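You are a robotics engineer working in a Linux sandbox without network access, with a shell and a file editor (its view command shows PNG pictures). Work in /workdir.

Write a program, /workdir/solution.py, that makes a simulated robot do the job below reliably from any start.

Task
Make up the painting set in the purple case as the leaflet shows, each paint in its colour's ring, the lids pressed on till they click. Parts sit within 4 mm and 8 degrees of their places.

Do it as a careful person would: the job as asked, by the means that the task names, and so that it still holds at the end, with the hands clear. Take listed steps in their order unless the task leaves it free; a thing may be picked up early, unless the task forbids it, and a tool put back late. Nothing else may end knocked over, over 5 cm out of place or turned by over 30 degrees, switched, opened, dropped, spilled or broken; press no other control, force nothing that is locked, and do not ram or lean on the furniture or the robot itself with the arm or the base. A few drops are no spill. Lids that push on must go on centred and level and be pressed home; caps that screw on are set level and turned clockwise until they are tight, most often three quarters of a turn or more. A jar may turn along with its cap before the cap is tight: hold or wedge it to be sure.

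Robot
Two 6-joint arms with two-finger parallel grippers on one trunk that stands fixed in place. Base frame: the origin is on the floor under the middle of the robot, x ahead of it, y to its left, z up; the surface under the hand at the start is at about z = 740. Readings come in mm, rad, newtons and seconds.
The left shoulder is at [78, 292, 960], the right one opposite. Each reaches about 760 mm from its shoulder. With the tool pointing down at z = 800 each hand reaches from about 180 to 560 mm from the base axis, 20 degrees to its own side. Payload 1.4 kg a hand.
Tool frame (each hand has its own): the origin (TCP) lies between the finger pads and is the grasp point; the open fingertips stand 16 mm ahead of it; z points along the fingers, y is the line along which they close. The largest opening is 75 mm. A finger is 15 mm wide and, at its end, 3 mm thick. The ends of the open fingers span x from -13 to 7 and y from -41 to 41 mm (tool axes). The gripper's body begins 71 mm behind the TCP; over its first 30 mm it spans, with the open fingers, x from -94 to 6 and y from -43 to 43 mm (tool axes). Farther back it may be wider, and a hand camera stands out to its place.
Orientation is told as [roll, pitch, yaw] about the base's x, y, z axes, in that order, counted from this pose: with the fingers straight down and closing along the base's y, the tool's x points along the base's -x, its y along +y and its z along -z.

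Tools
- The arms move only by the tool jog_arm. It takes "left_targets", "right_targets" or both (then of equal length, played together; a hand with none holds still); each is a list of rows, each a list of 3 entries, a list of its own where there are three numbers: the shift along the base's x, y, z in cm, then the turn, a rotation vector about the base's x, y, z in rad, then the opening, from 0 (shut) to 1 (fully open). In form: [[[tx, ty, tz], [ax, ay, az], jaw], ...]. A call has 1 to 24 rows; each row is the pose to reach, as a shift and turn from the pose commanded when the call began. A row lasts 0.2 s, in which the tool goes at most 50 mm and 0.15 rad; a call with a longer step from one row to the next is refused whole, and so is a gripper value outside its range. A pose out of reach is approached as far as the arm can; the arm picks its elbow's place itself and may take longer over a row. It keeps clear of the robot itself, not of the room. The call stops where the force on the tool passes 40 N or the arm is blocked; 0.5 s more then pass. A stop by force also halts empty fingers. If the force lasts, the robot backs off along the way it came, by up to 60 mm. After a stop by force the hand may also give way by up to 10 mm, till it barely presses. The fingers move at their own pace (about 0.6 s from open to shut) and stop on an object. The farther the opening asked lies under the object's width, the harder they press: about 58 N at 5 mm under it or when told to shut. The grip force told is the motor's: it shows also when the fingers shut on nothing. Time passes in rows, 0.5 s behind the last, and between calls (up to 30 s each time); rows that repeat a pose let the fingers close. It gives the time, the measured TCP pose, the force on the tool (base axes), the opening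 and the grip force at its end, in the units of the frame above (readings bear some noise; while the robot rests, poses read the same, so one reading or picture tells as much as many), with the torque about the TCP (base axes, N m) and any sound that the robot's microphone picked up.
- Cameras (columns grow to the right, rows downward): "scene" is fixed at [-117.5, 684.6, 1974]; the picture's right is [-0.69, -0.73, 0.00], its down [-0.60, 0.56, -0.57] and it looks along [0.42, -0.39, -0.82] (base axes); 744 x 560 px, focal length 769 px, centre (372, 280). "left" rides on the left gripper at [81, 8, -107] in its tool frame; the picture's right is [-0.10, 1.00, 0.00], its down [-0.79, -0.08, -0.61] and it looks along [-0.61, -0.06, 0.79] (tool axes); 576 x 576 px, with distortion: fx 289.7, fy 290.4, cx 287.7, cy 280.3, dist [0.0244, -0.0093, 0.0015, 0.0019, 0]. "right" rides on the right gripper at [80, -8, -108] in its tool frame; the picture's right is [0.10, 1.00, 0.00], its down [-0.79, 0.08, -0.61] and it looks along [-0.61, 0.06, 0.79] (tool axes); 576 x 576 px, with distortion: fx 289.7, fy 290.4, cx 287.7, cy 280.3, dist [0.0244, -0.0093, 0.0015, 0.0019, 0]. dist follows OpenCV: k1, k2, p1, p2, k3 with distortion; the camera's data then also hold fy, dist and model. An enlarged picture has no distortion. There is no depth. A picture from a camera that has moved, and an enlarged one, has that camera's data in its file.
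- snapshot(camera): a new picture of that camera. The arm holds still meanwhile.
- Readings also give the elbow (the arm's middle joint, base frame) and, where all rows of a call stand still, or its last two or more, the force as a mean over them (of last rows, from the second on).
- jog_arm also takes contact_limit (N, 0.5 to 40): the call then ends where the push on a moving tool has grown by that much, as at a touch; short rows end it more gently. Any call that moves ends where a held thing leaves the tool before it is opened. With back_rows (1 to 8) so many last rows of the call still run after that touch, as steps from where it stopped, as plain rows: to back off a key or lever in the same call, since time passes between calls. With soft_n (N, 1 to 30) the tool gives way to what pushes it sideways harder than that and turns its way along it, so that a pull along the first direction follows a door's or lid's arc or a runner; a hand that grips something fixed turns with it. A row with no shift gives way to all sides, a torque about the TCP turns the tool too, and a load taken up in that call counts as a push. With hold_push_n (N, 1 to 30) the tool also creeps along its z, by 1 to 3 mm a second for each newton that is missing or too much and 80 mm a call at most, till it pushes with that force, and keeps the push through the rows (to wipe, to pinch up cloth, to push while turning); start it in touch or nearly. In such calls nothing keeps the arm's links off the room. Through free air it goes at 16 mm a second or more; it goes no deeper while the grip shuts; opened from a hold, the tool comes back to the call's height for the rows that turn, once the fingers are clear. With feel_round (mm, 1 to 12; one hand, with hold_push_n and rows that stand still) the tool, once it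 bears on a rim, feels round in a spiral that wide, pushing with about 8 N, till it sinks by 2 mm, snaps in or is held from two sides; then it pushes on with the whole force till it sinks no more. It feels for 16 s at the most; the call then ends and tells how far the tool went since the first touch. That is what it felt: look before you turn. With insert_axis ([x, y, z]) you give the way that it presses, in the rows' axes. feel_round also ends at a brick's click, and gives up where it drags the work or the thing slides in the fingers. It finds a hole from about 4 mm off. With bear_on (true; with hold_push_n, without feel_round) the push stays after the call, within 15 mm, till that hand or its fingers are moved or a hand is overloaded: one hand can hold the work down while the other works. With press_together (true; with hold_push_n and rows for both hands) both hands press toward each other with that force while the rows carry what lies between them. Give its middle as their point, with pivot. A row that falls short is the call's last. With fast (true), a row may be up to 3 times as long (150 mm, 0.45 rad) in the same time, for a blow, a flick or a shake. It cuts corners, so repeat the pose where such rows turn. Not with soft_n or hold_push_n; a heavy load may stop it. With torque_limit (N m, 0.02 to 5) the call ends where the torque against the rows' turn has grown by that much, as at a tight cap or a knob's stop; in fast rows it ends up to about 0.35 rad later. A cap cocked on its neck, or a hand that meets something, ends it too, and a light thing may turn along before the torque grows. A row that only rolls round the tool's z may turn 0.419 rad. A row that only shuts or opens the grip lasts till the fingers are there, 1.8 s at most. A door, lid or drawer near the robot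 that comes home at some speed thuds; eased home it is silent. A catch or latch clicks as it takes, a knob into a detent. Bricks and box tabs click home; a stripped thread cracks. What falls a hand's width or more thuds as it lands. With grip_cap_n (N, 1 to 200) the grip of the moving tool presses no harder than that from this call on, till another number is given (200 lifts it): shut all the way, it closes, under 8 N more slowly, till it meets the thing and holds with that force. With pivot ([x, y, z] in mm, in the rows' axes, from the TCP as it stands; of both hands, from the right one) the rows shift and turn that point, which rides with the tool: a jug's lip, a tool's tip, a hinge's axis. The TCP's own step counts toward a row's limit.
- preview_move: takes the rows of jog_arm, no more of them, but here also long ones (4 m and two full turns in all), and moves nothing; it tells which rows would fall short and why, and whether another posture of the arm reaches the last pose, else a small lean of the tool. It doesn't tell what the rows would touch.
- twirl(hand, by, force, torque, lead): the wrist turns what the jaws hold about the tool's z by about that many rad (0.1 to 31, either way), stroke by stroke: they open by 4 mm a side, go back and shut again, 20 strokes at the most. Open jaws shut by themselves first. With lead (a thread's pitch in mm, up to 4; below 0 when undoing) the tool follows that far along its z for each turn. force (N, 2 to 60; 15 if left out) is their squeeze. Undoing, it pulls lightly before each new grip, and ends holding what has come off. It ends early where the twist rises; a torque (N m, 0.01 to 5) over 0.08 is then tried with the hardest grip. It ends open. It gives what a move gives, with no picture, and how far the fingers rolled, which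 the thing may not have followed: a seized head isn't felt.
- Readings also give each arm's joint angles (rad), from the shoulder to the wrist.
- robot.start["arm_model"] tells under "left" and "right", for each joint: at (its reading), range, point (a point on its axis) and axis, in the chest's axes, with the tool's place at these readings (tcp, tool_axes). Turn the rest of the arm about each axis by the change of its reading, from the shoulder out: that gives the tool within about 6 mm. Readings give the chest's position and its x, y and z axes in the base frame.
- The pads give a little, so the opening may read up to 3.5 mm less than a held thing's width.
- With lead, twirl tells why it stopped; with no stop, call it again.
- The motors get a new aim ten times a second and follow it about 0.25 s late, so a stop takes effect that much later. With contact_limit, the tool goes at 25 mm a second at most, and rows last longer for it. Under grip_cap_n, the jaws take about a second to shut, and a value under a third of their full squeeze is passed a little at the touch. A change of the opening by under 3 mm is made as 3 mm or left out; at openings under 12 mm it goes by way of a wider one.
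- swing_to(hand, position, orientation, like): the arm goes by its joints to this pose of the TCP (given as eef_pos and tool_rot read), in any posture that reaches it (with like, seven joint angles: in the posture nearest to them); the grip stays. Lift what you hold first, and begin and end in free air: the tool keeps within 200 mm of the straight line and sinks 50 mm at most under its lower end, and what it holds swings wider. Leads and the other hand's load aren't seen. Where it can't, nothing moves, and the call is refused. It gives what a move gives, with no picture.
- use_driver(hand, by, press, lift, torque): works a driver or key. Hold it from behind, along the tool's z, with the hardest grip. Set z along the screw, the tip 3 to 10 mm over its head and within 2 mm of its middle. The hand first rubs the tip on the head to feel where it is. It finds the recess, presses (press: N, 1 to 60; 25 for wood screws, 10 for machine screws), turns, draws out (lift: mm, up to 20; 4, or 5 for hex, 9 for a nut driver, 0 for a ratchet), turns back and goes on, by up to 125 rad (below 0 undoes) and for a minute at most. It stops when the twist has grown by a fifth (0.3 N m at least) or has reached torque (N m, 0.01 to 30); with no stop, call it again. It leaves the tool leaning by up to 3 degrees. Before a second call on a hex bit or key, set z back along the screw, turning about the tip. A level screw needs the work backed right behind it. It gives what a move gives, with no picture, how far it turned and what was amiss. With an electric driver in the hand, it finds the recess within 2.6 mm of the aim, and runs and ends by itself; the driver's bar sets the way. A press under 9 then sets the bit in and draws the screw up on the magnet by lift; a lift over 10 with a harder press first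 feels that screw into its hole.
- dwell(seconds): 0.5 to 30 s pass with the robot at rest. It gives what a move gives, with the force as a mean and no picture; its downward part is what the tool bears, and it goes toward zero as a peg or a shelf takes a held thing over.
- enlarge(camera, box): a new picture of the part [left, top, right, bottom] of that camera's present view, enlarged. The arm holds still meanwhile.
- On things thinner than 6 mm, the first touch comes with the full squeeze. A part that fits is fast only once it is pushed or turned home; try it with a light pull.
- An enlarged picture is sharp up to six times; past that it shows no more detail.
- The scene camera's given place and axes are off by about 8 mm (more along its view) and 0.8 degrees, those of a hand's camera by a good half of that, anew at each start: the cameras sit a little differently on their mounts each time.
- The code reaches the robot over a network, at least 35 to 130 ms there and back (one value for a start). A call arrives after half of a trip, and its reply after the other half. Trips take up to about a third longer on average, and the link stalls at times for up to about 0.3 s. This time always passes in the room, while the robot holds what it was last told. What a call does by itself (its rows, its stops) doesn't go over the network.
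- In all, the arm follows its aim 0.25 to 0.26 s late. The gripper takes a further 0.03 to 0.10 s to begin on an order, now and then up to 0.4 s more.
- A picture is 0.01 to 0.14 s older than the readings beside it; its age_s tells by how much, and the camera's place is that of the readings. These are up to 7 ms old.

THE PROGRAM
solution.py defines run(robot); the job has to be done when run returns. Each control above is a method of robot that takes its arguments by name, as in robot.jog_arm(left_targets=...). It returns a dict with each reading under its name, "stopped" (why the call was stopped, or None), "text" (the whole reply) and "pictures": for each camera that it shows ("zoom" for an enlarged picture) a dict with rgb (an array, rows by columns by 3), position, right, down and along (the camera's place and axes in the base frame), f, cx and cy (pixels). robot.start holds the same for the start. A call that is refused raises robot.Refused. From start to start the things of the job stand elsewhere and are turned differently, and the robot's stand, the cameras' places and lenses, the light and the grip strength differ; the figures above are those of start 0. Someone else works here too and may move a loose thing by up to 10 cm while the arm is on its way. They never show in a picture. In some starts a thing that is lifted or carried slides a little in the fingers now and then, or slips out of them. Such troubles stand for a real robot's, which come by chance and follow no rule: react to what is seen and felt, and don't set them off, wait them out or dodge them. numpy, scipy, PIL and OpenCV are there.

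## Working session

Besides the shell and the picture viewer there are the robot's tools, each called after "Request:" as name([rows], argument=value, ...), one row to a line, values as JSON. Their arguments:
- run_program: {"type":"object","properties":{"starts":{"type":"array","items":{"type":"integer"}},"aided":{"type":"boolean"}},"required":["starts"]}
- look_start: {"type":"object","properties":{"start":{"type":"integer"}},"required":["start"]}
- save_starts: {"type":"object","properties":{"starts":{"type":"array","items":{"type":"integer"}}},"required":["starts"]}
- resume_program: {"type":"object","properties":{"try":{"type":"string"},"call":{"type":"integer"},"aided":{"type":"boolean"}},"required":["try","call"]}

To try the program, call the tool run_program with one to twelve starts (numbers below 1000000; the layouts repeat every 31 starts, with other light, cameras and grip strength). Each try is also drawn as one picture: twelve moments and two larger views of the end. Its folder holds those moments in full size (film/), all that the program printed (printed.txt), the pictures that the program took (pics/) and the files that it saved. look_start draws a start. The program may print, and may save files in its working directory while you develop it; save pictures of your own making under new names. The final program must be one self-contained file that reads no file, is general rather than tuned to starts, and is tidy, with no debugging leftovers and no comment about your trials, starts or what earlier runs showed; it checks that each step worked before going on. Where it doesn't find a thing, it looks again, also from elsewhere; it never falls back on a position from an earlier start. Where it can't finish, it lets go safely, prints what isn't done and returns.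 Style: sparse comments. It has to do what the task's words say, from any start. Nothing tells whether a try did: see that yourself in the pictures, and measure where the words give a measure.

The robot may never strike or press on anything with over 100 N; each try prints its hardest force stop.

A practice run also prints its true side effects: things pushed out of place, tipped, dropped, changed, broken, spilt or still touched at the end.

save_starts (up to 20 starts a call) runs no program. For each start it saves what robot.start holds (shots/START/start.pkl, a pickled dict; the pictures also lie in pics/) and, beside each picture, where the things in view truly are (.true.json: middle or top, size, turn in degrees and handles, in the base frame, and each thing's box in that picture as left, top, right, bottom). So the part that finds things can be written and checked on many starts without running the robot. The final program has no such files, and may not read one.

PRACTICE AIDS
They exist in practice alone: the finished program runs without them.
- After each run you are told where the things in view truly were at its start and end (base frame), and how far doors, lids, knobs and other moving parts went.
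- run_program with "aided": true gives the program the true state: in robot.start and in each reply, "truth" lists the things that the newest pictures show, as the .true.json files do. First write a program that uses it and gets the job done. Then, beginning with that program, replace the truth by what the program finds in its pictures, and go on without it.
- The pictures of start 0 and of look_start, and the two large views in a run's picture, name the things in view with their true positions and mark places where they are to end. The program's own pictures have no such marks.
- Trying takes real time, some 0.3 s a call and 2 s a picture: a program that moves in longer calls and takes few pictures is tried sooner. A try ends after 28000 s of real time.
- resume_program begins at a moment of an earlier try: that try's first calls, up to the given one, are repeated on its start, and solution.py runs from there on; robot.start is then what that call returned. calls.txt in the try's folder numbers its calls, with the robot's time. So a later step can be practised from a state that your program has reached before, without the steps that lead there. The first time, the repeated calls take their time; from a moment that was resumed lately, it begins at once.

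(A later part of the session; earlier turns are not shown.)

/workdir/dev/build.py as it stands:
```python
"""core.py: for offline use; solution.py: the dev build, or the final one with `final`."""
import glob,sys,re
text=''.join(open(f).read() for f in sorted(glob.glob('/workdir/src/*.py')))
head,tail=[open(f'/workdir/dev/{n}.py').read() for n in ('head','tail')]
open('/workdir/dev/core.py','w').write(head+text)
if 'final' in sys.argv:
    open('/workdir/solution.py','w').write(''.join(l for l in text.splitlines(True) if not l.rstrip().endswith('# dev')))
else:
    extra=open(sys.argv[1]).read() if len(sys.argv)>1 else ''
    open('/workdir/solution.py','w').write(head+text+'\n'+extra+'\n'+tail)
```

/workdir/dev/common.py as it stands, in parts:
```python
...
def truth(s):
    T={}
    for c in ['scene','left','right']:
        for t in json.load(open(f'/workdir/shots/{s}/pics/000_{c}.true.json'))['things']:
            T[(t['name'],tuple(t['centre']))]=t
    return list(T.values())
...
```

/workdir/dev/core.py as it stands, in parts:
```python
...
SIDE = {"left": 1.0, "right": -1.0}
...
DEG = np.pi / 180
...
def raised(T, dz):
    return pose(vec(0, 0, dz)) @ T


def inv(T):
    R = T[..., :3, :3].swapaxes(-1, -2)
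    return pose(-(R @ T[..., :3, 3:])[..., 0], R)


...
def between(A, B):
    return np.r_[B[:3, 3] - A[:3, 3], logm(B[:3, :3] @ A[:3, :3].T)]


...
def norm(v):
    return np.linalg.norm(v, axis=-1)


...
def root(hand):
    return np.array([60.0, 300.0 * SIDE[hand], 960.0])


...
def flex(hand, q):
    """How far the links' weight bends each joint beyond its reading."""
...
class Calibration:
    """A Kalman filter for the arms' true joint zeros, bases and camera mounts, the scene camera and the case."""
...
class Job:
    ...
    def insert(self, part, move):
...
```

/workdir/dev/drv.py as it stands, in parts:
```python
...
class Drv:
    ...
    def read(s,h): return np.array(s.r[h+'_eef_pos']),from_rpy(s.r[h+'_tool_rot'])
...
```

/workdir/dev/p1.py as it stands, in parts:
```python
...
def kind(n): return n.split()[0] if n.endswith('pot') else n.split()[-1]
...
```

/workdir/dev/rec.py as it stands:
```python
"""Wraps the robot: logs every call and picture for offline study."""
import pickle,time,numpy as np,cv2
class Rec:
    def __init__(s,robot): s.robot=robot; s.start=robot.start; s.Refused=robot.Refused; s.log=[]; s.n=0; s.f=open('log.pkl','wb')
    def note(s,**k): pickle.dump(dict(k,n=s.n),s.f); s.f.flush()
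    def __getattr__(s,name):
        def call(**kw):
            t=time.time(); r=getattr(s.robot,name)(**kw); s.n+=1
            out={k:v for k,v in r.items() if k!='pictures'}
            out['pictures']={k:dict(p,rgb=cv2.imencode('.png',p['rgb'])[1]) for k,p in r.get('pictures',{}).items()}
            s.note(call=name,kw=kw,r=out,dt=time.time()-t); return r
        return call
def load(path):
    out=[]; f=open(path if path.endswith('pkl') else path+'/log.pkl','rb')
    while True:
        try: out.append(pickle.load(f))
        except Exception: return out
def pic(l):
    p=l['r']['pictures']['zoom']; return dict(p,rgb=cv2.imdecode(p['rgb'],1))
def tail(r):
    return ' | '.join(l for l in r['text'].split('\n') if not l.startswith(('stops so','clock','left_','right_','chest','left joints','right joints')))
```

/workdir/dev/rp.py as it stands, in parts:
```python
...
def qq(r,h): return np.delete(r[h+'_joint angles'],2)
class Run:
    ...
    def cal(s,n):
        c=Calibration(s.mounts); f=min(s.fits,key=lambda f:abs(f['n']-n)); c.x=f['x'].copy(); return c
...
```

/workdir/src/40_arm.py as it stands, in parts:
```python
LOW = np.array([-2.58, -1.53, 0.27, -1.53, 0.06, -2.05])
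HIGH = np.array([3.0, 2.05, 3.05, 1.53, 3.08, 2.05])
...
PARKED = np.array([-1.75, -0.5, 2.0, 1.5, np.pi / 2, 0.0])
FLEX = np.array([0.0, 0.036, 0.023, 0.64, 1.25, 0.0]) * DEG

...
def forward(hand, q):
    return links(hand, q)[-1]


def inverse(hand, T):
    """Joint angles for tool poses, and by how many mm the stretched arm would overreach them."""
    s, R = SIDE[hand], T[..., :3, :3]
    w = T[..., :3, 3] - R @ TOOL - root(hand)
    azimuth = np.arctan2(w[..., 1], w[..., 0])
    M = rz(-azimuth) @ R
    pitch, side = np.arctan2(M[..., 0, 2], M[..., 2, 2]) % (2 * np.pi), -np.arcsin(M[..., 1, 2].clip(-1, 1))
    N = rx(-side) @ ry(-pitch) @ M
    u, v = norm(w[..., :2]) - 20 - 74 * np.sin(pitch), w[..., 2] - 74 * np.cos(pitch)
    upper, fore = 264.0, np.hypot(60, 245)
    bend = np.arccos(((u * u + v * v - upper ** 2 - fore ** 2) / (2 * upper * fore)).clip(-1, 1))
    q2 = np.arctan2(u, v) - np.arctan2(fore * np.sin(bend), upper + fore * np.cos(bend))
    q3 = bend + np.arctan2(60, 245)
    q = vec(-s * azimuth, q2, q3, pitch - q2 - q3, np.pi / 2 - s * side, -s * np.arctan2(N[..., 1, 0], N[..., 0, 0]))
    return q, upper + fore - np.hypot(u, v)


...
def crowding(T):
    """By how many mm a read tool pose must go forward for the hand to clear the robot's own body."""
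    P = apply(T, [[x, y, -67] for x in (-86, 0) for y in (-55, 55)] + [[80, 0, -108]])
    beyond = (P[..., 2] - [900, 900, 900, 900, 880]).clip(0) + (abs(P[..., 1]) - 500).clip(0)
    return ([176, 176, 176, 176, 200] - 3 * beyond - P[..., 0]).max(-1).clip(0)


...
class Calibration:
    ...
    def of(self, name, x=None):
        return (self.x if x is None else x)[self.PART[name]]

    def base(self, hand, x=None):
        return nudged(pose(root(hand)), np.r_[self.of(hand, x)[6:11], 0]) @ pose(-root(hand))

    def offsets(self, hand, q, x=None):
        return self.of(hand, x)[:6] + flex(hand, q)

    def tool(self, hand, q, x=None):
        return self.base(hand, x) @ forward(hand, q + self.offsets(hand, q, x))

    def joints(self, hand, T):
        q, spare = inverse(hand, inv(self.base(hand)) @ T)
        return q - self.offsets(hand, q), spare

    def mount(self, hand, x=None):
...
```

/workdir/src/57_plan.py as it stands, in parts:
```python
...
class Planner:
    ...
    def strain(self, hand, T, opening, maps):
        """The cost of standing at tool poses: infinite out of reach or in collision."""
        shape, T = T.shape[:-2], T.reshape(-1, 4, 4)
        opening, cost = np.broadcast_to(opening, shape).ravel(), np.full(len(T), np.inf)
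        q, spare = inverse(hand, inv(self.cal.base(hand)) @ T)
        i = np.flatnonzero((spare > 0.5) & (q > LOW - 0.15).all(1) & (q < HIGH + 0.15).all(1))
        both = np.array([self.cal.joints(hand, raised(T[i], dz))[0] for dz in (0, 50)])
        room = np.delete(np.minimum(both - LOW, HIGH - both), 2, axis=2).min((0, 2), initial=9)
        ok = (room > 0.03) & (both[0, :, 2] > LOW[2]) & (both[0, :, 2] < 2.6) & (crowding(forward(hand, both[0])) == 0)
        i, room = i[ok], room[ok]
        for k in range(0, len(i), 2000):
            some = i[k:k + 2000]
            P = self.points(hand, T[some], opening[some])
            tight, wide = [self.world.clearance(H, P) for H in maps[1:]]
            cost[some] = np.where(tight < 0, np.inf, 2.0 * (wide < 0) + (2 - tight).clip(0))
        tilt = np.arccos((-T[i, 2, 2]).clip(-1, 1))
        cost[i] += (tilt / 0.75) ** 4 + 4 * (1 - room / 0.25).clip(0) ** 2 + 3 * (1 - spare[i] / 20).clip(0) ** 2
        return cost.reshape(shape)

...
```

Request:
run_program(starts=[6,22,12], aided=true)

```text
start 6: the program ran to its end; ended at 135 s after 110 calls; force stops 0; side effects: none; picture: runs/020_start6/film.png
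truly, at the start (base frame, mm): painting set case middle [419.0, 75.0, 749.0], turned -90.0 degrees; chunky plaster star middle [629.0, 511.0, 749.0], turned -34.0 degrees; chunky plaster butterfly middle [607.0, 71.0, 749.0], turned 142.0 degrees; chunky plaster daisy middle [295.0, 531.0, 749.0], turned -39.0 degrees; chunky plaster frog middle [581.0, 198.0, 749.0], turned 118.0 degrees; chunky plaster heart middle [251.0, 171.0, 749.0], turned 8.0 degrees; chunky plaster paw middle [551.0, 441.0, 751.0], turned 137.0 degrees; red paint pot middle [502.0, -152.0, 755.0], turned -141.0 degrees; yellow paint pot middle [378.0, -234.0, 755.0], turned -24.0 degrees; green paint pot middle [627.0, -52.0, 755.0], turned -46.0 degrees; blue paint pot middle [264.0, 47.0, 755.0], turned -75.0 degrees; pink paint pot middle [252.0, -224.0, 755.0], turned -60.0 degrees; chunky paint brush middle [272.0, 400.0, 757.0], turned -174.0 degrees; chunky paint brush middle [316.0, 405.0, 757.0], turned -174.0 degrees; paint pot lid middle [249.0, -68.0, 746.0], turned 59.0 degrees; paint pot lid middle [660.0, -230.0, 746.0], turned -151.0 degrees
truly, at the end (base frame, mm): painting set case middle [419.0, 75.0, 749.0], turned -90.0 degrees; chunky plaster star middle [629.0, 511.0, 749.0], turned -34.0 degrees; chunky plaster butterfly middle [607.0, 71.0, 749.0], turned 142.0 degrees; chunky plaster daisy middle [295.0, 531.0, 749.0], turned -39.0 degrees; chunky plaster frog middle [581.0, 198.0, 749.0], turned 118.0 degrees; chunky plaster heart middle [251.0, 171.0, 749.0], turned 8.0 degrees; chunky plaster paw middle [551.0, 441.0, 751.0], turned 137.0 degrees; red paint pot middle [502.0, -152.0, 755.0], turned -141.0 degrees; yellow paint pot middle [378.0, -234.0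, 755.0], turned -24.0 degrees; green paint pot middle [627.0, -52.0, 755.0], turned -46.0 degrees; blue paint pot middle [264.0, 47.0, 755.0], turned -75.0 degrees; pink paint pot middle [252.0, -224.0, 755.0], turned -60.0 degrees; chunky paint brush middle [272.0, 400.0, 757.0], turned -174.0 degrees; chunky paint brush middle [316.0, 405.0, 757.0], turned -174.0 degrees; paint pot lid middle [249.0, -68.0, 746.0], turned 59.0 degrees; paint pot lid middle [660.0, -230.0, 746.0], turned -151.0 degrees
[73] lying red [ 8.79 -8.94  1.67] 741.65 0.96 1.00
[73] X left red 34 spare 0.30 read 2.65 q3 0.44 app 12.01 3.41 miss -19.40 -31.76 F -29.71
[74] right [-12.98  -7.12   0.52] [-0.85  0.75 -0.18 -2.98 -2.81 -0.33]
[79] lying green [ 0.41  2.83 -1.88] 738.12 0.93 1.00
[79] X right green 37 spare 70 read 71.28 q3 1.31 app 0.00 0.00 miss -2.61 1.35 F -3.03
[81] lying green [-0.11  2.55 -1.94] 738.05 0.93 1.00
[81] X right green 37 spare 60 read 61.53 q3 1.23 app -0.59 -0.07 miss -0.99 1.60 F -3.10
[83] lying green [-0.26  2.86 -1.66] 738.34 0.95 1.00
[83] X right green 37 spare 45 read 46.44 q3 1.10 app -0.60 0.22 miss -0.91 2.45 F -3.40
[85] lying green [-0.22  2.68 -1.83] 738.17 0.94 1.00
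[85] X right green 37 spare 35 read 36.80 q3 1.00 app -0.64 0.05 miss -1.27 2.99 F -3.57
[87] lying green [ 0.22  2.72 -1.3 ] 738.69 0.94 1.00
[87] X right green 37 spare 28 read 29.66 q3 0.93 app -0.22 0.58 miss -1.49 1.91 F -3.39
[89] lying green [ 0.48  2.67 -1.34] 738.65 0.94 1.00
[89] X right green 37 spare 22 read 22.90 q3 0.84 app 0.00 0.53 miss -0.76 2.03 F -3.30
[91] lying green [ 0.68  2.57 -1.16] 738.83 0.93 1.00
[91] X right green 37 spare 17 read 17.50 q3 0.76 app 0.16 0.71 miss -0.55 2.27 F -4.36
[93] lying green [ 0.97  3.13 -1.43] 738.56 0.95 1.00
[93] X right green 37 spare 13 read 12.95 q3 0.69 app 0.64 0.44 miss 0.02 1.89 F -3.11
[95] lying green [ 1.58  2.92 -1.12] 738.87 0.96 1.00
[95] X right green 37 spare 10 read 10.06 q3 0.64 app 1.11 0.75 miss -0.02 2.55 F -3.90
[97] lying green [ 2.07  3.16 -0.9 ] 739.09 0.95 1.00
[97] X right green 37 spare 8 read 7.23 q3 0.58 app 1.65 0.97 miss 1.08 3.81 F -0.21
[99] lying green [ 2.39  3.9  -0.83] 739.16 0.95 1.00
[99] X right green 37 spare 6 read 4.94 q3 0.52 app 2.25 1.04 miss 1.49 4.21 F 3.73
[101] lying green [ 3.41  3.66 -0.7 ] 739.29 0.95 1.00
[101] X right green 37 spare 4.50 read 3.60 q3 0.48 app 3.09 1.17 miss 1.12 4.01 F 4.52
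[103] lying green [ 4.3   4.08 -0.45] 739.54 0.95 1.00
[103] X right green 37 spare 3 read 2.41 q3 0.44 app 4.07 1.42 miss 0.58 3.86 F 4.08
[105] lying green [ 5.32  4.75 -0.39] 739.60 0.95 1.00
[105] X right green 37 spare 2 read 1.81 q3 0.40 app 5.27 1.48 miss -0.94 1.05 F 4.65
[107] lying green [ 5.39  4.76 -0.39] 739.61 0.95 1.00
[107] X right green 37 spare 1 read 1.77 q3 0.40 app 5.34 1.49 miss -1.97 0.90 F 4.86
[109] lying green [6.54 5.43 0.05] 740.04 0.95 1.00
[109] X right green 37 spare 0.30 read 0.57 q3 0.33 app 6.66 1.92 miss -0.95 -0.66 F 3.06
[110] clock 134.70

start 22: the program ran to its end; ended at 147 s after 105 calls; force stops 1, the hardest at 40 N; side effects: none; picture: runs/020_start22/film.png
truly, at the start (base frame, mm): painting set case middle [447.0, -70.0, 749.0], turned 86.0 degrees; chunky plaster star middle [423.0, 165.0, 752.0], turned -60.0 degrees; chunky plaster butterfly middle [273.0, 87.0, 749.0], turned -173.0 degrees; chunky plaster daisy middle [633.0, 242.0, 749.0], turned 116.0 degrees; chunky plaster frog middle [633.0, 120.0, 749.0], turned 19.0 degrees; chunky plaster heart middle [650.0, 365.0, 749.0], turned 149.0 degrees; red paint pot middle [549.0, -357.0, 755.0], turned 23.0 degrees; yellow paint pot middle [576.0, -422.0, 755.0], turned 154.0 degrees; green paint pot middle [474.0, -550.0, 755.0], turned -61.0 degrees; blue paint pot middle [238.0, -350.0, 755.0], turned 153.0 degrees; pink paint pot middle [346.0, -301.0, 755.0], turned -79.0 degrees; chunky paint brush middle [268.0, 197.0, 757.0], turned 177.0 degrees; chunky paint brush middle [312.0, 195.0, 757.0], turned 177.0 degrees; paint pot lid middle [269.0, -412.0, 746.0], turned 76.0 degrees; paint pot lid middle [487.0, -449.0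, 746.0], turned 125.0 degrees; paint pot lid middle [354.0, -448.0, 746.0], turned -79.0 degrees
truly, at the end (base frame, mm): painting set case middle [447.0, -70.0, 749.0], turned 86.0 degrees; chunky plaster star middle [423.0, 165.0, 752.0], turned -60.0 degrees; chunky plaster butterfly middle [273.0, 87.0, 749.0], turned -173.0 degrees; chunky plaster daisy middle [633.0, 242.0, 749.0], turned 116.0 degrees; chunky plaster frog middle [633.0, 120.0, 749.0], turned 19.0 degrees; chunky plaster heart middle [650.0, 365.0, 749.0], turned 149.0 degrees; chunky plaster paw middle [357.0, 441.0, 749.0], turned -37.0 degrees; red paint pot middle [549.0, -357.0, 755.0], turned 23.0 degrees; yellow paint pot middle [576.0, -422.0, 755.0], turned 154.0 degrees; green paint pot middle [474.0, -550.0, 755.0], turned -61.0 degrees; blue paint pot middle [238.0, -350.0, 755.0], turned 153.0 degrees; pink paint pot middle [346.0, -301.0, 755.0], turned -79.0 degrees; chunky paint brush middle [268.0, 197.0, 757.0], turned 177.0 degrees; chunky paint brush middle [312.0, 195.0, 757.0], turned 177.0 degrees; paint pot lid middle [269.0, -412.0, 746.0], turned 76.0 degrees; paint pot lid middle [487.0, -449.0, 746.0], turned 125.0 degrees
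4.50 read 4.79 q3 0.52 app 5.10 0.79 miss 0.40 1.93 F 1.34
[67] lying frog [ 7.24 -2.9   0.86] 740.85 0.83 1.00
[67] X left frog 34 spare 3 read 3.01 q3 0.47 app 6.49 1.20 miss 0.62 3.18 F 5.29
[69] lying frog [ 8.67 -3.24  1.07] 741.07 0.82 1.00
[69] X left frog 34 spare 2 read 2.16 q3 0.44 app 7.96 1.42 miss -0.60 0.95 F 5.70
[71] lying frog [11.95 -4.37  1.63] 741.62 0.80 1.00
[71] X left frog 34 spare 1 read 0.87 q3 0.39 app 11.42 1.97 miss -2.18 -6.34 F 5.46
[73] lying frog [13.73 -5.08  2.64] 742.63 0.81 1.00
[73] X left frog 34 spare 0.30 read 0.09 q3 0.34 app 13.34 2.98 miss -2.39 -7.83 F 3.99
[74] right [25.92 -6.53 -4.05] [-0.05  0.65  0.18  4.75 -0.51 -0.13]
[79] lying frog [ 0.03  0.83 -0.14] 739.85 0.86 1.00
[79] X right frog 54 spare 70 read 69.92 q3 1.29 app 0.00 0.00 miss -1.14 2.23 F -1.27
[81] lying frog [ 0.    1.32 -0.13] 739.87 0.86 1.00
[81] X right frog 54 spare 60 read 60.22 q3 1.22 app 0.26 0.02 miss -0.27 3.68 F -2.20
[83] lying frog [-2.96 -0.96  2.45] 742.45 0.85 1.00
[83] X right frog 54 spare 45 read 44.84 q3 1.08 app -3.47 2.60 miss 0.21 2.57 F -4.16
[85] lying frog [0.53 1.36 0.19] 740.19 0.86 1.00
[85] X right frog 54 spare 35 read 35.05 q3 0.98 app 0.72 0.34 miss -0.01 2.21 F -3.99
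[87] lying frog [0.68 1.56 0.5 ] 740.50 0.85 1.00
[87] X right frog 54 spare 28 read 28.39 q3 0.91 app 0.95 0.65 miss -0.23 2.98 F -5.53
[89] lying frog [0.89 1.7  0.27] 740.27 0.86 1.00
[89] X right frog 54 spare 22 read 22.19 q3 0.82 app 1.20 0.41 miss 0.10 3.78 F -4.39
[91] lying frog [1.74 1.91 0.22] 740.22 0.86 1.00
[91] X right frog 54 spare 17 read 17.72 q3 0.76 app 2.02 0.37 miss -0.45 2.17 F -5.26
[93] lying frog [2.42 2.6  0.44] 740.44 0.87 1.00
[93] X right frog 54 spare 13 read 13.62 q3 0.70 app 2.97 0.58 miss 0.01 4.11 F -4.96
[95] lying frog [3.21 2.91 0.84] 740.84 0.86 1.00
[95] X right frog 54 spare 10 read 10.73 q3 0.64 app 3.80 0.99 miss -1.34 0.41 F -8.85
[97] lying frog [4.61 3.99 0.45] 740.44 0.86 1.00
[97] X right frog 54 spare 8 read 7.89 q3 0.58 app 5.56 0.59 miss 0.48 4.05 F -8.39
[99] lying frog [5.96 5.19 0.77] 740.76 0.87 1.00
[99] X right frog 54 spare 6 read 6.18 q3 0.55 app 7.36 0.91 miss 0.47 4.46 F -4.98
[101] lying frog [8.39 6.51 1.01] 741.01 0.87 1.00
[101] X right frog 54 spare 4.50 read 4.55 q3 0.50 app 10.10 1.16 miss -0.14 1.57 F -9.34
[103] lying frog [10.8   8.32  1.44] 741.44 0.85 1.00
[103] X right frog 54 spare 3 read 4.07 q3 0.48 app 13.11 1.58 miss -5.80 -7.30 F -28.61
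[104] STOP
[105] clock 146.70

start 12: the program ran to its end; ended at 145 s after 104 calls; force stops 1, the hardest at 40 N; side effects: none; picture: runs/020_start12/film.png
truly, at the start (base frame, mm): painting set case middle [369.0, -25.0, 749.0], turned -90.0 degrees; chunky plaster star middle [366.0, 365.0, 752.0], turned -179.0 degrees; chunky plaster butterfly middle [528.0, 16.0, 749.0], turned 147.0 degrees; chunky plaster daisy middle [447.0, 414.0, 751.0], turned 154.0 degrees; chunky plaster frog middle [578.0, 350.0, 749.0], turned 82.0 degrees; chunky plaster heart middle [340.0, 191.0, 752.0], turned -35.0 degrees; red paint pot middle [571.0, -163.0, 755.0], turned 35.0 degrees; yellow paint pot middle [563.0, -438.0, 755.0], turned 174.0 degrees; green paint pot middle [363.0, -234.0, 755.0], turned -88.0 degrees; blue paint pot middle [638.0, -305.0, 755.0], turned 142.0 degrees; pink paint pot middle [432.0, -366.0, 755.0], turned -85.0 degrees; chunky paint brush middle [202.0, 290.0, 757.0], turned 174.0 degrees; chunky paint brush middle [246.0, 286.0, 757.0], turned 174.0 degrees; paint pot lid middle [266.0, -297.0, 746.0], turned 90.0 degrees; paint pot lid middle [554.0, -98.0, 746.0], turned 164.0 degrees; paint pot lid middle [371.0, -326.0, 746.0], turned 50.0 degrees
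truly, at the end (base frame, mm): painting set case middle [369.0, -25.0, 749.0], turned -90.0 degrees; chunky plaster star middle [366.0, 365.0, 752.0], turned -179.0 degrees; chunky plaster butterfly middle [528.0, 16.0, 749.0], turned 147.0 degrees; chunky plaster daisy middle [447.0, 414.0, 751.0], turned 154.0 degrees; chunky plaster frog middle [578.0, 350.0, 749.0], turned 82.0 degrees; chunky plaster heart middle [340.0, 191.0, 752.0], turned -35.0 degrees; chunky plaster paw middle [381.0, 490.0, 749.0], turned 97.0 degrees; red paint pot middle [571.0, -163.0, 755.0], turned 35.0 degrees; yellow paint pot middle [563.0, -438.0, 755.0], turned 174.0 degrees; green paint pot middle [363.0, -234.0, 755.0], turned -88.0 degrees; blue paint pot middle [638.0, -305.0, 755.0], turned 142.0 degrees; pink paint pot middle [432.0, -366.0, 755.0], turned -85.0 degrees; chunky paint brush middle [202.0, 290.0, 757.0], turned 174.0 degrees; chunky paint brush middle [246.0, 286.0, 757.0], turned 174.0 degrees; paint pot lid middle [266.0, -297.0, 746.0], turned 90.0 degrees; paint pot lid middle [554.0, -98.0, 746.0], turned 164.0 degrees
q3 0.58 app -0.45 0.45 miss 0.45 2.43 F -3.98
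[66] lying lid [-1.   -1.49  0.25] 740.25 0.98 1.00
[66] X left lid 38 spare 4.50 read 4.59 q3 0.53 app -0.41 0.45 miss 1.14 3.37 F -4.26
[68] lying lid [-1.2  -1.47  0.22] 740.21 0.99 1.00
[68] X left lid 38 spare 3 read 3.07 q3 0.48 app -0.59 0.42 miss 1.26 3.30 F -2.86
[70] lying lid [-1.02 -1.41  0.34] 740.34 0.99 1.00
[70] X left lid 38 spare 2 read 1.95 q3 0.45 app -0.48 0.54 miss 1.39 3.27 F -0.83
[72] lying lid [-1.02 -1.1   0.2 ] 740.20 0.99 1.00
[72] X left lid 38 spare 1 read 1.02 q3 0.40 app -0.68 0.40 miss 1.13 3.06 F -3.12
[74] lying lid [-1.23 -1.31  0.4 ] 740.39 0.99 1.00
[74] X left lid 38 spare 0.30 read 0.03 q3 0.35 app -0.71 0.60 miss 1.71 3.10 F -2.28
[75] right [16.69  6.61 -4.87] [ 1.11  0.09  0.63  4.25  0.98 -3.45]
[80] lying blue [ 3.1   3.55 -0.98] 739.02 0.97 1.00
[80] X right blue 19 spare 70 read 70.21 q3 1.29 app 0.00 0.00 miss -1.97 2.67 F -3.10
[82] lying blue [ 2.97  3.61 -1.03] 738.98 0.96 1.00
[82] X right blue 19 spare 60 read 61.57 q3 1.23 app -0.13 -0.05 miss -2.09 1.79 F -3.20
[84] lying blue [ 3.78  3.49 -0.67] 739.33 0.98 1.00
[84] X right blue 19 spare 45 read 44.90 q3 1.08 app 0.69 0.31 miss -0.15 1.94 F -2.90
[86] lying blue [ 3.86  3.39 -0.56] 739.45 0.98 1.00
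[86] X right blue 19 spare 35 read 35.71 q3 0.99 app 0.76 0.42 miss -0.55 1.45 F -4.80
[88] lying blue [ 4.33  3.74 -0.47] 739.54 0.98 1.00
[88] X right blue 19 spare 28 read 29.02 q3 0.91 app 1.24 0.52 miss -0.74 1.49 F -4.50
[90] lying blue [ 5.33  3.56 -0.  ] 740.00 0.98 1.00
[90] X right blue 19 spare 22 read 22.58 q3 0.83 app 2.23 0.98 miss 0.02 1.67 F -4.00
[92] lying blue [6.37 3.55 0.15] 740.16 0.98 1.00
[92] X right blue 19 spare 17 read 17.10 q3 0.75 app 3.28 1.13 miss 0.16 1.16 F -3.90
[94] lying blue [7.3  3.26 0.39] 740.39 0.98 1.00
[94] X right blue 19 spare 13 read 13.81 q3 0.70 app 4.20 1.37 miss -1.11 -0.20 F -8.00
[96] lying blue [9.01 3.1  0.66] 740.67 0.98 1.00
[96] X right blue 19 spare 10 read 10.71 q3 0.64 app 5.91 1.64 miss -0.57 1.40 F -8.00
[98] lying blue [10.32  3.4   1.14] 741.14 0.98 1.00
[98] X right blue 19 spare 8 read 9.00 q3 0.61 app 7.23 2.12 miss -0.56 1.53 F -7.00
[100] lying blue [12.82  3.51  1.5 ] 741.50 0.97 1.00
[100] X right blue 19 spare 6 read 7.09 q3 0.57 app 9.73 2.48 miss -0.85 1.61 F -9.10
[102] lying blue [16.18  2.86  1.84] 741.84 0.98 1.00
[102] X right blue 19 spare 4.50 read 5.16 q3 0.51 app 13.09 2.82 miss 0.60 2.94 F -11.30
[103] STOP
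[104] clock 144.60
```

```bash
cd /workdir; for s in 6 22 12; do grep -E " X |\] (left|right) \[|STOP" runs/020_start$s/printed.txt | sed 's/^\[[0-9]*\] //' | awk '{ if ($1=="X") {if ($6<=35) print $2,$4,$6,$8,$10,"app",$12,$13,"F",$18} else print }'; done
```

```text
left [19.56 -1.14 -1.67] [ 0.2   0.55  0.44  3.59 -0.32  0.41]
left 34 35 33.16 0.96 app 0.19 0.43 F -2.40
left 34 28 26.90 0.89 app 0.23 0.55 F -3.69
left 34 22 21.88 0.83 app 0.52 0.51 F -3.76
left 34 17 16.56 0.75 app 1.05 0.86 F -5.52
left 34 13 12.49 0.68 app 1.49 0.91 F -5.45
left 34 10 9.13 0.62 app 2.38 0.90 F -5.37
left 34 8 7.34 0.58 app 3.09 1.05 F -5.45
left 34 6 5.96 0.55 app 3.95 1.21 F -5.87
left 34 4.50 4.66 0.51 app 5.47 2.23 F 6.86
left 34 3 4.70 0.51 app 5.25 1.70 F -3.89
left 34 2 2.86 0.46 app 7.99 1.92 F -7.71
left 34 1 1.64 0.41 app 11.37 2.20 F -7.58
left 34 0.30 2.65 0.44 app 12.01 3.41 F -29.71
right [-12.98  -7.12   0.52] [-0.85  0.75 -0.18 -2.98 -2.81 -0.33]
right 37 35 36.80 1.00 app -0.64 0.05 F -3.57
right 37 28 29.66 0.93 app -0.22 0.58 F -3.39
right 37 22 22.90 0.84 app 0.00 0.53 F -3.30
right 37 17 17.50 0.76 app 0.16 0.71 F -4.36
right 37 13 12.95 0.69 app 0.64 0.44 F -3.11
right 37 10 10.06 0.64 app 1.11 0.75 F -3.90
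right 37 8 7.23 0.58 app 1.65 0.97 F -0.21
right 37 6 4.94 0.52 app 2.25 1.04 F 3.73
right 37 4.50 3.60 0.48 app 3.09 1.17 F 4.52
right 37 3 2.41 0.44 app 4.07 1.42 F 4.08
right 37 2 1.81 0.40 app 5.27 1.48 F 4.65
right 37 1 1.77 0.40 app 5.34 1.49 F 4.86
right 37 0.30 0.57 0.33 app 6.66 1.92 F 3.06
left [-12.41  -4.74   1.74] [ 0.5   0.69 -0.47 -4.12  2.08 -0.38]
left 34 35 36.32 1.00 app 0.31 0.13 F -4.24
left 34 28 29.08 0.92 app 0.35 0.26 F -1.49
left 34 22 24.26 0.86 app 0.80 0.10 F -4.56
left 34 17 18.42 0.78 app 1.44 0.10 F -4.52
left 34 13 13.86 0.71 app 2.07 0.29 F -3.51
left 34 10 10.64 0.66 app 3.02 0.38 F -3.95
left 34 8 8.95 0.62 app 3.35 0.58 F -3.29
left 34 6 6.09 0.56 app 4.70 0.67 F -1.23
left 34 4.50 4.79 0.52 app 5.10 0.79 F 1.34
left 34 3 3.01 0.47 app 6.49 1.20 F 5.29
left 34 2 2.16 0.44 app 7.96 1.42 F 5.70
left 34 1 0.87 0.39 app 11.42 1.97 F 5.46
left 34 0.30 0.09 0.34 app 13.34 2.98 F 3.99
right [25.92 -6.53 -4.05] [-0.05  0.65  0.18  4.75 -0.51 -0.13]
right 54 35 35.05 0.98 app 0.72 0.34 F -3.99
right 54 28 28.39 0.91 app 0.95 0.65 F -5.53
right 54 22 22.19 0.82 app 1.20 0.41 F -4.39
right 54 17 17.72 0.76 app 2.02 0.37 F -5.26
right 54 13 13.62 0.70 app 2.97 0.58 F -4.96
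right 54 10 10.73 0.64 app 3.80 0.99 F -8.85
right 54 8 7.89 0.58 app 5.56 0.59 F -8.39
right 54 6 6.18 0.55 app 7.36 0.91 F -4.98
right 54 4.50 4.55 0.50 app 10.10 1.16 F -9.34
right 54 3 4.07 0.48 app 13.11 1.58 F -28.61
STOP
left [-5.88  8.6  -2.03] [-0.22  0.62 -0.24  0.52 -0.77  1.79]
left 38 35 34.85 0.99 app -0.12 0.32 F -4.16
left 38 28 28.24 0.91 app -0.24 0.38 F -4.71
left 38 22 21.87 0.83 app -0.17 0.45 F 1.31
left 38 17 17.97 0.78 app -0.08 0.37 F -5.03
left 38 13 13.74 0.71 app -0.68 0.44 F -5.31
left 38 10 10.45 0.65 app -0.44 0.67 F -4.95
left 38 8 8.47 0.62 app -0.18 0.54 F -4.53
left 38 6 6.84 0.58 app -0.45 0.45 F -3.98
left 38 4.50 4.59 0.53 app -0.41 0.45 F -4.26
left 38 3 3.07 0.48 app -0.59 0.42 F -2.86
left 38 2 1.95 0.45 app -0.48 0.54 F -0.83
left 38 1 1.02 0.40 app -0.68 0.40 F -3.12
left 38 0.30 0.03 0.35 app -0.71 0.60 F -2.28
right [16.69  6.61 -4.87] [ 1.11  0.09  0.63  4.25  0.98 -3.45]
right 19 35 35.71 0.99 app 0.76 0.42 F -4.80
right 19 28 29.02 0.91 app 1.24 0.52 F -4.50
right 19 22 22.58 0.83 app 2.23 0.98 F -4.00
right 19 17 17.10 0.75 app 3.28 1.13 F -3.90
right 19 13 13.81 0.70 app 4.20 1.37 F -8.00
right 19 10 10.71 0.64 app 5.91 1.64 F -8.00
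right 19 8 9.00 0.61 app 7.23 2.12 F -7.00
right 19 6 7.09 0.57 app 9.73 2.48 F -9.10
right 19 4.50 5.16 0.51 app 13.09 2.82 F -11.30
STOP
```

```bash
cd /workdir; cat > /tmp/a.py <<'E'
import sys,re; sys.path.insert(0,'/workdir/dev')
from rp import *
D=[]
for st in (6,22,12):
    R=Run(f'020_start{st}'); txt=open(R.d+'/printed.txt').read().split('\n')
    x=R.fits[-1]['x']
    for h in SIDE:
        rows=[l.split() for l in txt if f' X {h} ' in l]
        a=np.array([[float(r[i]) for i in (8,10,12,13)] for r in rows]); n=int(rows[3][0][1:-1])
        a=a[(a[:,2]>-2)&(a[:,0]>1.5)]
        q=qq(R.L[n]['r'],h); D.append((st,h,a,-SIDE[h]*q[0],x[Calibration.PART[h]],float(rows[0][4]),q))
def model(c,lam,q3):
    b=q3-0.24; sg=129*np.sin(b); d=-c*sg/(sg**2+lam**2)
    sp=lambda b:516*(1-np.cos(b/2))
    return sp(b+d)-(sp(b)-c)
for lam in (0.1,5,8,10,13,16,20):
    out=[];e=0
    for st,h,a,az,x,tilt,q in D:
        r=min((least_squares(lambda p:model(p[0],lam,a[:,1])+p[1]-a[:,2],[c0,0],bounds=([-40,-3],[0.01,3]) if x[3]<0 else ([-0.01,-3],[40,3])) for c0 in ([-12] if x[3]<0 else [12])),key=lambda r:r.cost)
        out.append(r.x[0]); e+=r.cost
    print(lam,np.array(out),e)
for st,h,a,az,x,tilt,q in D: print(st,h,'az',round(az/DEG),'tilt',tilt,x[:6]/DEG,'d4cos',round(240*x[3]*np.cos(az),1),'d5',round(166*x[4]*SIDE[h]*np.sin(az),1),x[6:9],flex(h,q)/DEG)
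E
python3 /tmp/a.py
```

```text
0.1 [  9.7  -6.6 -10.   13.2  -0.   15.4] 18.40836735859473
5 [ 10.   -7.3 -10.7  13.4  -0.   15.5] 17.751369812932506
8 [ 10.4  -8.4 -11.7  13.5  -0.   15.7] 17.249786268272594
10 [ 10.6  -9.5 -12.8  13.7  -0.   15.8] 17.230972450610327
13 [ 11.1 -11.8 -14.9  14.   -0.   16.1] 18.10809480263551
16 [ 11.5 -15.2 -17.8  14.3  -0.   16.3] 20.824648245461553
20 [ 12.  -19.7 -21.8  14.6  -0.   16.6] 38.447463593853215
6 left az -47 tilt 34.0 [ 0.2  0.5  0.4  3.6 -0.3  0.4] d4cos 10.2 d5 0.7 [19.6 -1.1 -1.7] [ 0.   0.4  0.1  0.5 -0.   0. ]
6 right az 24 tilt 37.0 [-0.9  0.7 -0.2 -3.  -2.8 -0.3] d4cos -11.4 d5 3.3 [-13.   -7.1   0.5] [ 0.   0.4  0.1  0.5 -0.   0. ]
22 left az -16 tilt 34.0 [ 0.5  0.7 -0.5 -4.1  2.1 -0.4] d4cos -16.6 d5 -1.7 [-12.4  -4.7   1.7] [0.  0.4 0.1 0.4 0.  0. ]
22 right az 38 tilt 54.0 [-0.1  0.6  0.2  4.7 -0.5 -0.1] d4cos 15.7 d5 0.9 [25.9 -6.5 -4.1] [ 0.   0.5  0.1  0.8 -0.   0. ]
12 left az -39 tilt 38.0 [-0.2  0.6 -0.2  0.5 -0.8  1.8] d4cos 1.7 d5 1.4 [-5.9  8.6 -2. ] [ 0.   0.4  0.1  0.5 -0.   0. ]
12 right az -2 tilt 19.0 [ 1.1  0.1  0.6  4.3  1.  -3.5] d4cos 17.8 d5 0.1 [16.7  6.6 -4.9] [0.  0.4 0.1 0.3 0.  0. ]
```

```bash
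cd /workdir; python3 - <<'E'
import re
p='src/40_arm.py'; s=open(p).read()
s=s.replace('''    def tool(self, hand, q, x=None):
        return self.base(hand, x) @ forward(hand, q + self.offsets(hand, q, x))

    def joints(self, hand, T):
        q, spare = inverse(hand, inv(self.base(hand)) @ T)
        return q - self.offsets(hand, q), spare
''','''    def shortfall(self, hand, q, x=None):
        """The reach, in mm, that the nearly straight arm lacks; it goes with the wrist's offset."""
        return abs(209 * self.of(hand, x)[3] * np.cos(q[..., 0]) + 2.5)

    def tool(self, hand, q, x=None):
        q = q + self.offsets(hand, q, x)
        bend = q[..., 2] - STRAIGHT
        truly = np.sqrt(bend ** 2 + (self.shortfall(hand, q, x) / 129) ** 2 / (bend ** 2 + 0.0155))
        return self.base(hand, x) @ forward(hand, q + (truly - bend)[..., None] * FOLD)

    def joints(self, hand, T):
        """Joint readings for true tool poses, and how many mm of reach are left there."""
        q, spare = inverse(hand, inv(self.base(hand)) @ T)
        short, truly = self.shortfall(hand, q), q[..., 2] - STRAIGHT
        u = np.maximum(truly ** 2 + 0.0155, np.maximum(short / 64.5, 0.03))
        bend = np.sqrt((u + np.sqrt((u ** 2 - (short / 64.5) ** 2).clip(0))) / 2 - 0.0155 + 1e-9)
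        q = q + (bend - truly)[..., None] * FOLD
        return q - self.offsets(hand, q), spare - np.maximum(short - 1, 1)
''')
s=s.replace('''FLEX = np''','''STRAIGHT, FOLD = np.arctan2(60, 245), np.array([0, -0.489, 1, -0.511, 0, 0])
FLEX = np''')
s=s.replace("q3 = bend + np.arctan2(60, 245)","q3 = bend + STRAIGHT")
open(p,'w').write(s)
p='src/57_plan.py'; s=open(p).read()
s=s.replace('''        both = np.array([self.cal.joints(hand, raised(T[i], dz))[0] for dz in (0, 50)])
        room = np.delete(np.minimum(both - LOW, HIGH - both), 2, axis=2).min((0, 2), initial=9)
        ok = (room > 0.03) & (both[0, :, 2] > LOW[2]) & (both[0, :, 2] < 2.6) & (crowding(forward(hand, both[0])) == 0)
''','''        q, spare[i] = self.cal.joints(hand, T[i])
        both = np.array([q, self.cal.joints(hand, raised(T[i], 50))[0]])
        room = np.delete(np.minimum(both - LOW, HIGH - both), 2, axis=2).min((0, 2), initial=9)
        ok = (room > 0.03) & (spare[i] > 0.5) & (q[:, 2] < 2.6) & (crowding(forward(hand, q)) == 0)
''')
s=s.replace('''        cost[i] += (tilt / 0.75) ** 4 + 4 * (1 - room / 0.25).clip(0) ** 2 + 3 * (1 - spare[i] / 20).clip(0) ** 2
''','''        cost[i] += (tilt / 0.75) ** 4 + 4 * (1 - room / 0.25).clip(0) ** 2 + 6 * (1 - spare[i] / 20).clip(0) ** 3
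''')
open(p,'w').write(s)
E
python3 dev/build.py; cat dev/q1.py; cat > /tmp/a.py <<'E'
import sys,re; sys.path.insert(0,'/workdir/dev')
from rp import *
np.set_printoptions(precision=2)
for st in (6,22,12):
    R=Run(f'020_start{st}'); cal=R.cal(999)
    for h in SIDE:
        for q3 in (0.36,0.45,0.6,1.2):
            q=np.array([0.2,1.2,q3,0.7,1.5,0.1]); T=cal.tool(h,q); q2,sp=cal.joints(h,T); 
            print(st,h,q3,q2[2].round(3),sp.round(1),between(T,cal.tool(h,q2))[:3],end=' | ')
        print()
E
python3 /tmp/a.py
```

```text
import sys,time; sys.path.insert(0,'dev')
from p1 import *; from common import *
def mk(s):
    st=start(s); rd=lambda h:pose(st[h+'_eef_pos'],Rotation.from_euler('xyz',st[h+'_tool_rot']).as_matrix()@DOWN)
    cal=Calibration({h:inv(rd(h))@given_pose(st['pictures'][h]) for h in SIDE}); TR=truth(s); t=TR[0]; cal.x[40:]=*t['centre'][:2],t['yaw']*DEG
    W=World(cal); v=View(st['pictures']['scene'],'scene'); case=cal.case()
    eye=align_case_roughly(v,inv(case)@v.given,stiffness(15,1.5)); eye=align_case(v,eye,stiffness(10,1),reaches=(4,3,2))[0]
    W.chart(v,case@eye); W.find_leaflet()
    x0=min(t['centre'][0] for t in TR)-45; W.green[:]=(W.grid[...,0]>x0)&(abs(W.grid[...,1]-60)<640); W.dark[:]=0; W.mat[:]=0; cal.x[[6,23]]=float(__import__('os').environ.get('BX',0))
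    for t in TR[1:]:
        m=MODELS[kind(t['name'])]; yaw=t['yaw']*DEG
        if m.name=='brush': yaw=np.pi+wrap(yaw-np.pi,np.pi)
        p=Part(m,flat(*t['centre'][:2],yaw,t['foot_top_z'][0])); W.parts.append(p)
        if m.name=='brush': W.rests.append(p.pose)
    return W
if __name__=='__main__':
  G={}
  for s in map(int,sys.argv[1:]):
    W=mk(s); P=Planner(W); P.grasps=G; t0=time.time(); out=[]; hand=None
    far=lambda p:-min(norm(p.xy-root(h)[:2]) for h in SIDE)
    for names in (list(FIGURES),['brush'],list(PAINTS),['lid']):
        for p in sorted([p for n in names for p in W.loose(n)],key=far):
            name=p.model.name; txt=name[:4]+':'
            for k in range(4):
                places=[q for q in (SLOTS if name=='brush' else PAINTS if name=='lid' else [name]) if not any(o.place==q and o.model is p.model for o in W.parts)]
                m=P.plan(p,places,hand)
                if m is None: txt+='FAIL'; break
                hand=m.hand; txt+=f"{hand[0]}{np.arccos(-m.grasp[2,2])/DEG:.0f}"+(f"({m.cost:.0f})" if k==0 else '')
                if m.place: p.place=m.place; break
                p.pose=m.goal if m.pull is None else pose(m.pull)@p.pose; txt+='D' if m.pull is not None else 'n' if not m.firm else 't'
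            if len(txt)>13 or 'FAIL' in txt: out.append(txt)
    print(s,'L' if W.leaflet is not None else '-',round(time.time()-t0),' '.join(out),flush=True)
6 left 0.36 0.879 14.6 [-0.22  0.03 -0.17] | 6 left 0.45 0.684 3.0 [-0.25  0.04 -0.17] | 6 left 0.6 0.6 0.4 [-0.3   0.05 -0.15] | 6 left 1.2 1.2 46.0 [-0.37  0.07  0.02] | 
6 right 0.36 0.589 2.5 [0.02 0.05 0.08] | 6 right 0.45 0.471 0.0 [0.03 0.06 0.08] | 6 right 0.6 0.6 2.9 [0.05 0.07 0.07] | 6 right 1.2 1.2 51.2 [0.11 0.11 0.01] | 
22 left 0.36 0.793 9.8 [0.09 0.03 0.13] | 22 left 0.45 0.622 1.5 [0.11 0.03 0.13] | 22 left 0.6 0.6 0.9 [0.15 0.02 0.12] | 22 left 1.2 1.2 46.9 [0.25 0.01 0.01] | 
22 right 0.36 1.081 29.0 [-0.27 -0.03 -0.2 ] | 22 right 0.45 0.829 8.1 [-0.3  -0.04 -0.2 ] | 22 right 0.6 0.606 -0.1 [-0.36 -0.05 -0.18] | 22 right 1.2 1.2 41.9 [-0.43 -0.07  0.04] | 
12 left 0.36 0.394 0.0 [-0.08 -0.01 -0.04] | 12 left 0.45 0.45 0.7 [-0.09 -0.01 -0.05] | 12 left 0.6 0.6 5.4 [-0.1  -0.   -0.04] | 12 left 1.2 1.2 54.7 [-0.11 -0.    0.  ] | 
12 right 0.36 0.967 20.4 [-0.23 -0.07 -0.2 ] | 12 right 0.45 0.747 4.9 [-0.26 -0.08 -0.2 ] | 12 right 0.6 0.6 0.0 [-0.31 -0.1  -0.17] | 12 right 1.2 1.2 44.4 [-0.39 -0.12  0.02] | 
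```

```bash
cd /workdir; sed -i "s/cal.x\[\[6,23\]\]=float(__import__('os').environ.get('BX',0))/cal.x[[6,23]]=float(__import__('os').environ.get('BX',0)); cal.x[[3,20]]=cal.x[6]\/240/" dev/q1.py; (BX=-18 python3 dev/q1.py $(seq 0 15) > /tmp/q_a.txt 2>&1 &  BX=-18 python3 dev/q1.py $(seq 16 30) > /tmp/q_b.txt 2>&1; wait); cat /tmp/q_a.txt /tmp/q_b.txt
```

```text
0 L 7 star:l57(6)Dl45 blue:FAIL
/workdir/dev/core.py:998: RuntimeWarning: invalid value encountered in sqrt
  bend = np.sqrt((u + np.sqrt((u ** 2 - (short / 64.5) ** 2).clip(0))) / 2 - 0.0155 + 1e-9)
1 L 2 pink:r0(10)tl34
2 L 1 
3 L 2 
4 L 3 butt:l55(18)tl19 gree:r58(19)tl34 red:l55(21)nl27
5 L 3 butt:r63(34)Dr52Dr45 red:FAIL
6 L 1 
7 L 2 hear:l40(12)tl27 red:FAIL
8 L 4 butt:l19(10)tl27 lid:r57(6)Dr49
9 L 2 hear:l34(10)tl0
10 L 1 star:l52(5)Dl40
11 L 0 
12 L 1 
13 L 1 red:FAIL
14 L 0 
15 L 1 
16 L 6 paw:l57(6)Dl45 butt:r49(14)tr19
17 L 3 star:l52(6)Dl40 pink:FAIL
18 L 1 
19 L 1 butt:l27(9)tr19
/workdir/dev/core.py:998: RuntimeWarning: invalid value encountered in sqrt
  bend = np.sqrt((u + np.sqrt((u ** 2 - (short / 64.5) ** 2).clip(0))) / 2 - 0.0155 + 1e-9)
20 L 3 butt:l34(11)tl0
21 L 1 
22 L 1 frog:l34(11)tr10
23 L 3 blue:FAIL
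24 L 1 
25 L 1 hear:l40(12)tl0
26 L 1 
27 L 1 
28 L 1 
29 L 1 
30 L 2 butt:l27(10)tr0 yell:r55(23)nl0
```

```bash
cd /workdir; cat > /tmp/a.py <<'E'
import sys; sys.path.insert(0,'dev')
from p1 import *; from common import *
out=[]
for s in range(31):
    for t in truth(s)[1:]:
        d=[norm(np.array(t['centre'][:2])-root(h)[:2]) for h in SIDE]
        if min(d)>665: out.append((round(min(d)),s,kind(t['name']),[round(c) for c in t['centre'][:2]]))
for o in sorted(out,reverse=True): print(o)
E
python3 /tmp/a.py
```

```text
(737, 5, 'red', [796, -340])
(725, 7, 'red', [780, -381])
(724, 5, 'butterfly', [720, -3])
(719, 13, 'red', [767, -170])
(715, 17, 'pink', [758, -147])
(709, 0, 'blue', [711, 18])
(703, 16, 'paw', [761, 247])
(703, 0, 'star', [751, 430])
(700, 23, 'blue', [701, -18])
(700, 17, 'star', [730, 502])
(699, 8, 'lid', [757, -354])
(689, 10, 'star', [680, 600])
(684, 4, 'green', [707, -78])
(682, 4, 'red', [718, 120])
(678, 4, 'butterfly', [729, 412])
(674, 3, 'pink', [733, -258])
(672, 27, 'heart', [732, 289])
(667, 23, 'daisy', [701, 117])
(666, 5, 'daisy', [724, 348])
```

```bash
cd /workdir; cat dev/tr.py | head -20; python3 dev/tr.py 018_start22 2>&1 | cut -c1-200 | head -40; grep -h -i -o ".\{60\}snap.\{60\}" -r runs/018_start22/calls.txt | head -3; python3 - <<'E'
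import sys; sys.path.insert(0,'/workdir/dev')
from rp import *
R=Run('018_start22')
for n,l in R.L.items():
    t=tail(l['r'])
    if l['call']!='enlarge' and t: print(n,t[:200])
E
```

```text
"""tr.py RUN: changes in the true state along an aided run"""
import sys; sys.path.insert(0,'/workdir/dev')
from rec import *; import glob
d=glob.glob('/workdir/runs/'+sys.argv[1]+'*')[0]; seen={}
for l in load(d):
    for t in l.get('r',{}).get('truth') or []:
        k=t['name']; v=tuple(t['centre'])+(t['yaw'],)
        if len(sys.argv)>2 and not any(a in k for a in sys.argv[2:]): continue
        if v not in seen.setdefault(k,[]):
            if seen[k]: print(l['n'],k,v,{a:b for a,b in t.items() if a not in('name','centre','yaw','box','size')})
            seen[k].append(v)
1 chunky paint brush (312.0, 195.0, 757.0, 177.0) {'tilt': 90, 'foot_top_z': [752.0, 762.0]}
1 paint pot lid (487.0, -449.0, 746.0, 125.0) {'tilt': 0, 'foot_top_z': [740.0, 752.0]}
1 paint pot lid (354.0, -448.0, 746.0, -79.0) {'tilt': 0, 'foot_top_z': [740.0, 752.0]}
48 chunky plaster paw (358.0, 441.0, 749.0, -37.0) {'tilt': 0, 'foot_top_z': [740.0, 758.0]}
50 chunky plaster star (422.0, 164.0, 752.0, -62.0) {'tilt': 0, 'foot_top_z': [743.0, 761.0]}
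50 chunky plaster paw (445.0, 195.0, 768.0, -171.0) {'tilt': 7, 'foot_top_z': [756.0, 781.0]}
51 chunky plaster star (414.0, 155.0, 752.0, -78.0) {'tilt': 0, 'foot_top_z': [743.0, 761.0]}
51 chunky plaster paw (513.0, -7.0, 780.0, 86.0) {'tilt': 8, 'foot_top_z': [767.0, 794.0]}
54 chunky plaster paw (512.0, -7.0, 763.0, 86.0) {'tilt': 1, 'foot_top_z': [753.0, 772.0]}
55 painting set case (446.0, -69.0, 749.0, 86.0) {'tilt': 0, 'foot_top_z': [740.0, 758.0]}
55 chunky plaster paw (512.0, -6.0, 757.0, 86.0) {'tilt': 0, 'foot_top_z': [748.0, 766.0]}
63 chunky plaster heart (651.0, 364.0, 749.0, 149.0) {'tilt': 0, 'foot_top_z': [740.0, 758.0]}
65 chunky plaster heart (511.0, -67.0, 776.0, 86.0) {'tilt': 7, 'foot_top_z': [763.0, 789.0]}
66 chunky plaster heart (510.0, -67.0, 774.0, 86.0) {'tilt': 7, 'foot_top_z': [761.0, 787.0]}
69 chunky plaster heart (509.0, -72.0, 761.0, 86.0) {'tilt': 0, 'foot_top_z': [752.0, 770.0]}
70 chunky plaster heart (509.0, -72.0, 757.0, 85.0) {'tilt': 0, 'foot_top_z': [748.0, 766.0]}
80 chunky paint brush (267.0, 197.0, 757.0, -2.0) {'tilt': 90, 'foot_top_z': [752.0, 762.0]}
82 chunky paint brush (479.0, 58.0, 773.0, -103.0) {'tilt': 88, 'foot_top_z': [765.0, 781.0]}
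86 chunky paint brush (485.0, 56.0, 755.0, -86.0) {'tilt': 92, 'foot_top_z': [748.0, 763.0]}
87 chunky paint brush (484.0, 56.0, 753.0, -94.0) {'tilt': 90, 'foot_top_z': [747.0, 759.0]}
99 pink paint pot (395.0, 47.0, 796.0, 6.0) {'tilt': 9, 'foot_top_z': [778.0, 813.0]}
100 pink paint pot (387.0, 45.0, 780.0, 6.0) {'tilt': 8, 'foot_top_z': [763.0, 797.0]}
103 pink paint pot (387.0, 48.0, 763.0, 6.0) {'tilt': 0, 'foot_top_z': [748.0, 778.0]}
111 green paint pot (474.0, -548.0, 756.0, -60.0) {'tilt': 0, 'foot_top_z': [741.0, 771.0]}
113 green paint pot (383.0, -64.0, 791.0, 25.0) {'tilt': 9, 'foot_top_z': [773.0, 809.0]}
114 green paint pot (377.0, -64.0, 784.0, 25.0) {'tilt': 8, 'foot_top_z': [766.0, 801.0]}
115 green paint pot (376.0, -64.0, 783.0, 25.0) {'tilt': 8, 'foot_top_z': [766.0, 801.0]}
117 green paint pot (378.0, -64.0, 764.0, 26.0) {'tilt': 0, 'foot_top_z': [749.0, 779.0]}
118 green paint pot (378.0, -64.0, 763.0, 26.0) {'tilt': 0, 'foot_top_z': [748.0, 778.0]}
126 paint pot lid (487.0, -447.0, 747.0, 125.0) {'tilt': 0, 'foot_top_z': [741.0, 753.0]}
128 paint pot lid (378.0, -62.0, 796.0, -150.0) {'tilt': 6, 'foot_top_z': [787.0, 805.0]}
129 paint pot lid (378.0, -62.0, 795.0, -150.0) {'tilt': 6, 'foot_top_z': [787.0, 804.0]}
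132 green paint pot (378.0, -63.0, 763.0, 26.0) {'tilt': 1, 'foot_top_z': [748.0, 778.0]}
132 paint pot lid (378.0, -63.0, 777.0, -149.0) {'tilt': 1, 'foot_top_z': [770.0, 783.0]}
133 paint pot lid (378.0, -63.0, 775.0, -149.0) {'tilt': 0, 'foot_top_z': [769.0, 781.0]}
134 green paint pot (378.0, -64.0, 763.0, 27.0) {'tilt': 0, 'foot_top_z': [748.0, 778.0]}
134 paint pot lid (378.0, -64.0, 775.0, -149.0) {'tilt': 0, 'foot_top_z': [769.0, 781.0]}
142 paint pot lid (354.0, -447.0, 746.0, -79.0) {'tilt': 0, 'foot_top_z': [740.0, 752.0]}
144 paint pot lid (391.0, 44.0, 803.0, 7.0) {'tilt': 8, 'foot_top_z': [795.0, 812.0]}
145 paint pot lid (386.0, 44.0, 796.0, 7.0) {'tilt': 8, 'foot_top_z': [787.0, 804.0]}
133 heard: snap
149 heard: snap
```

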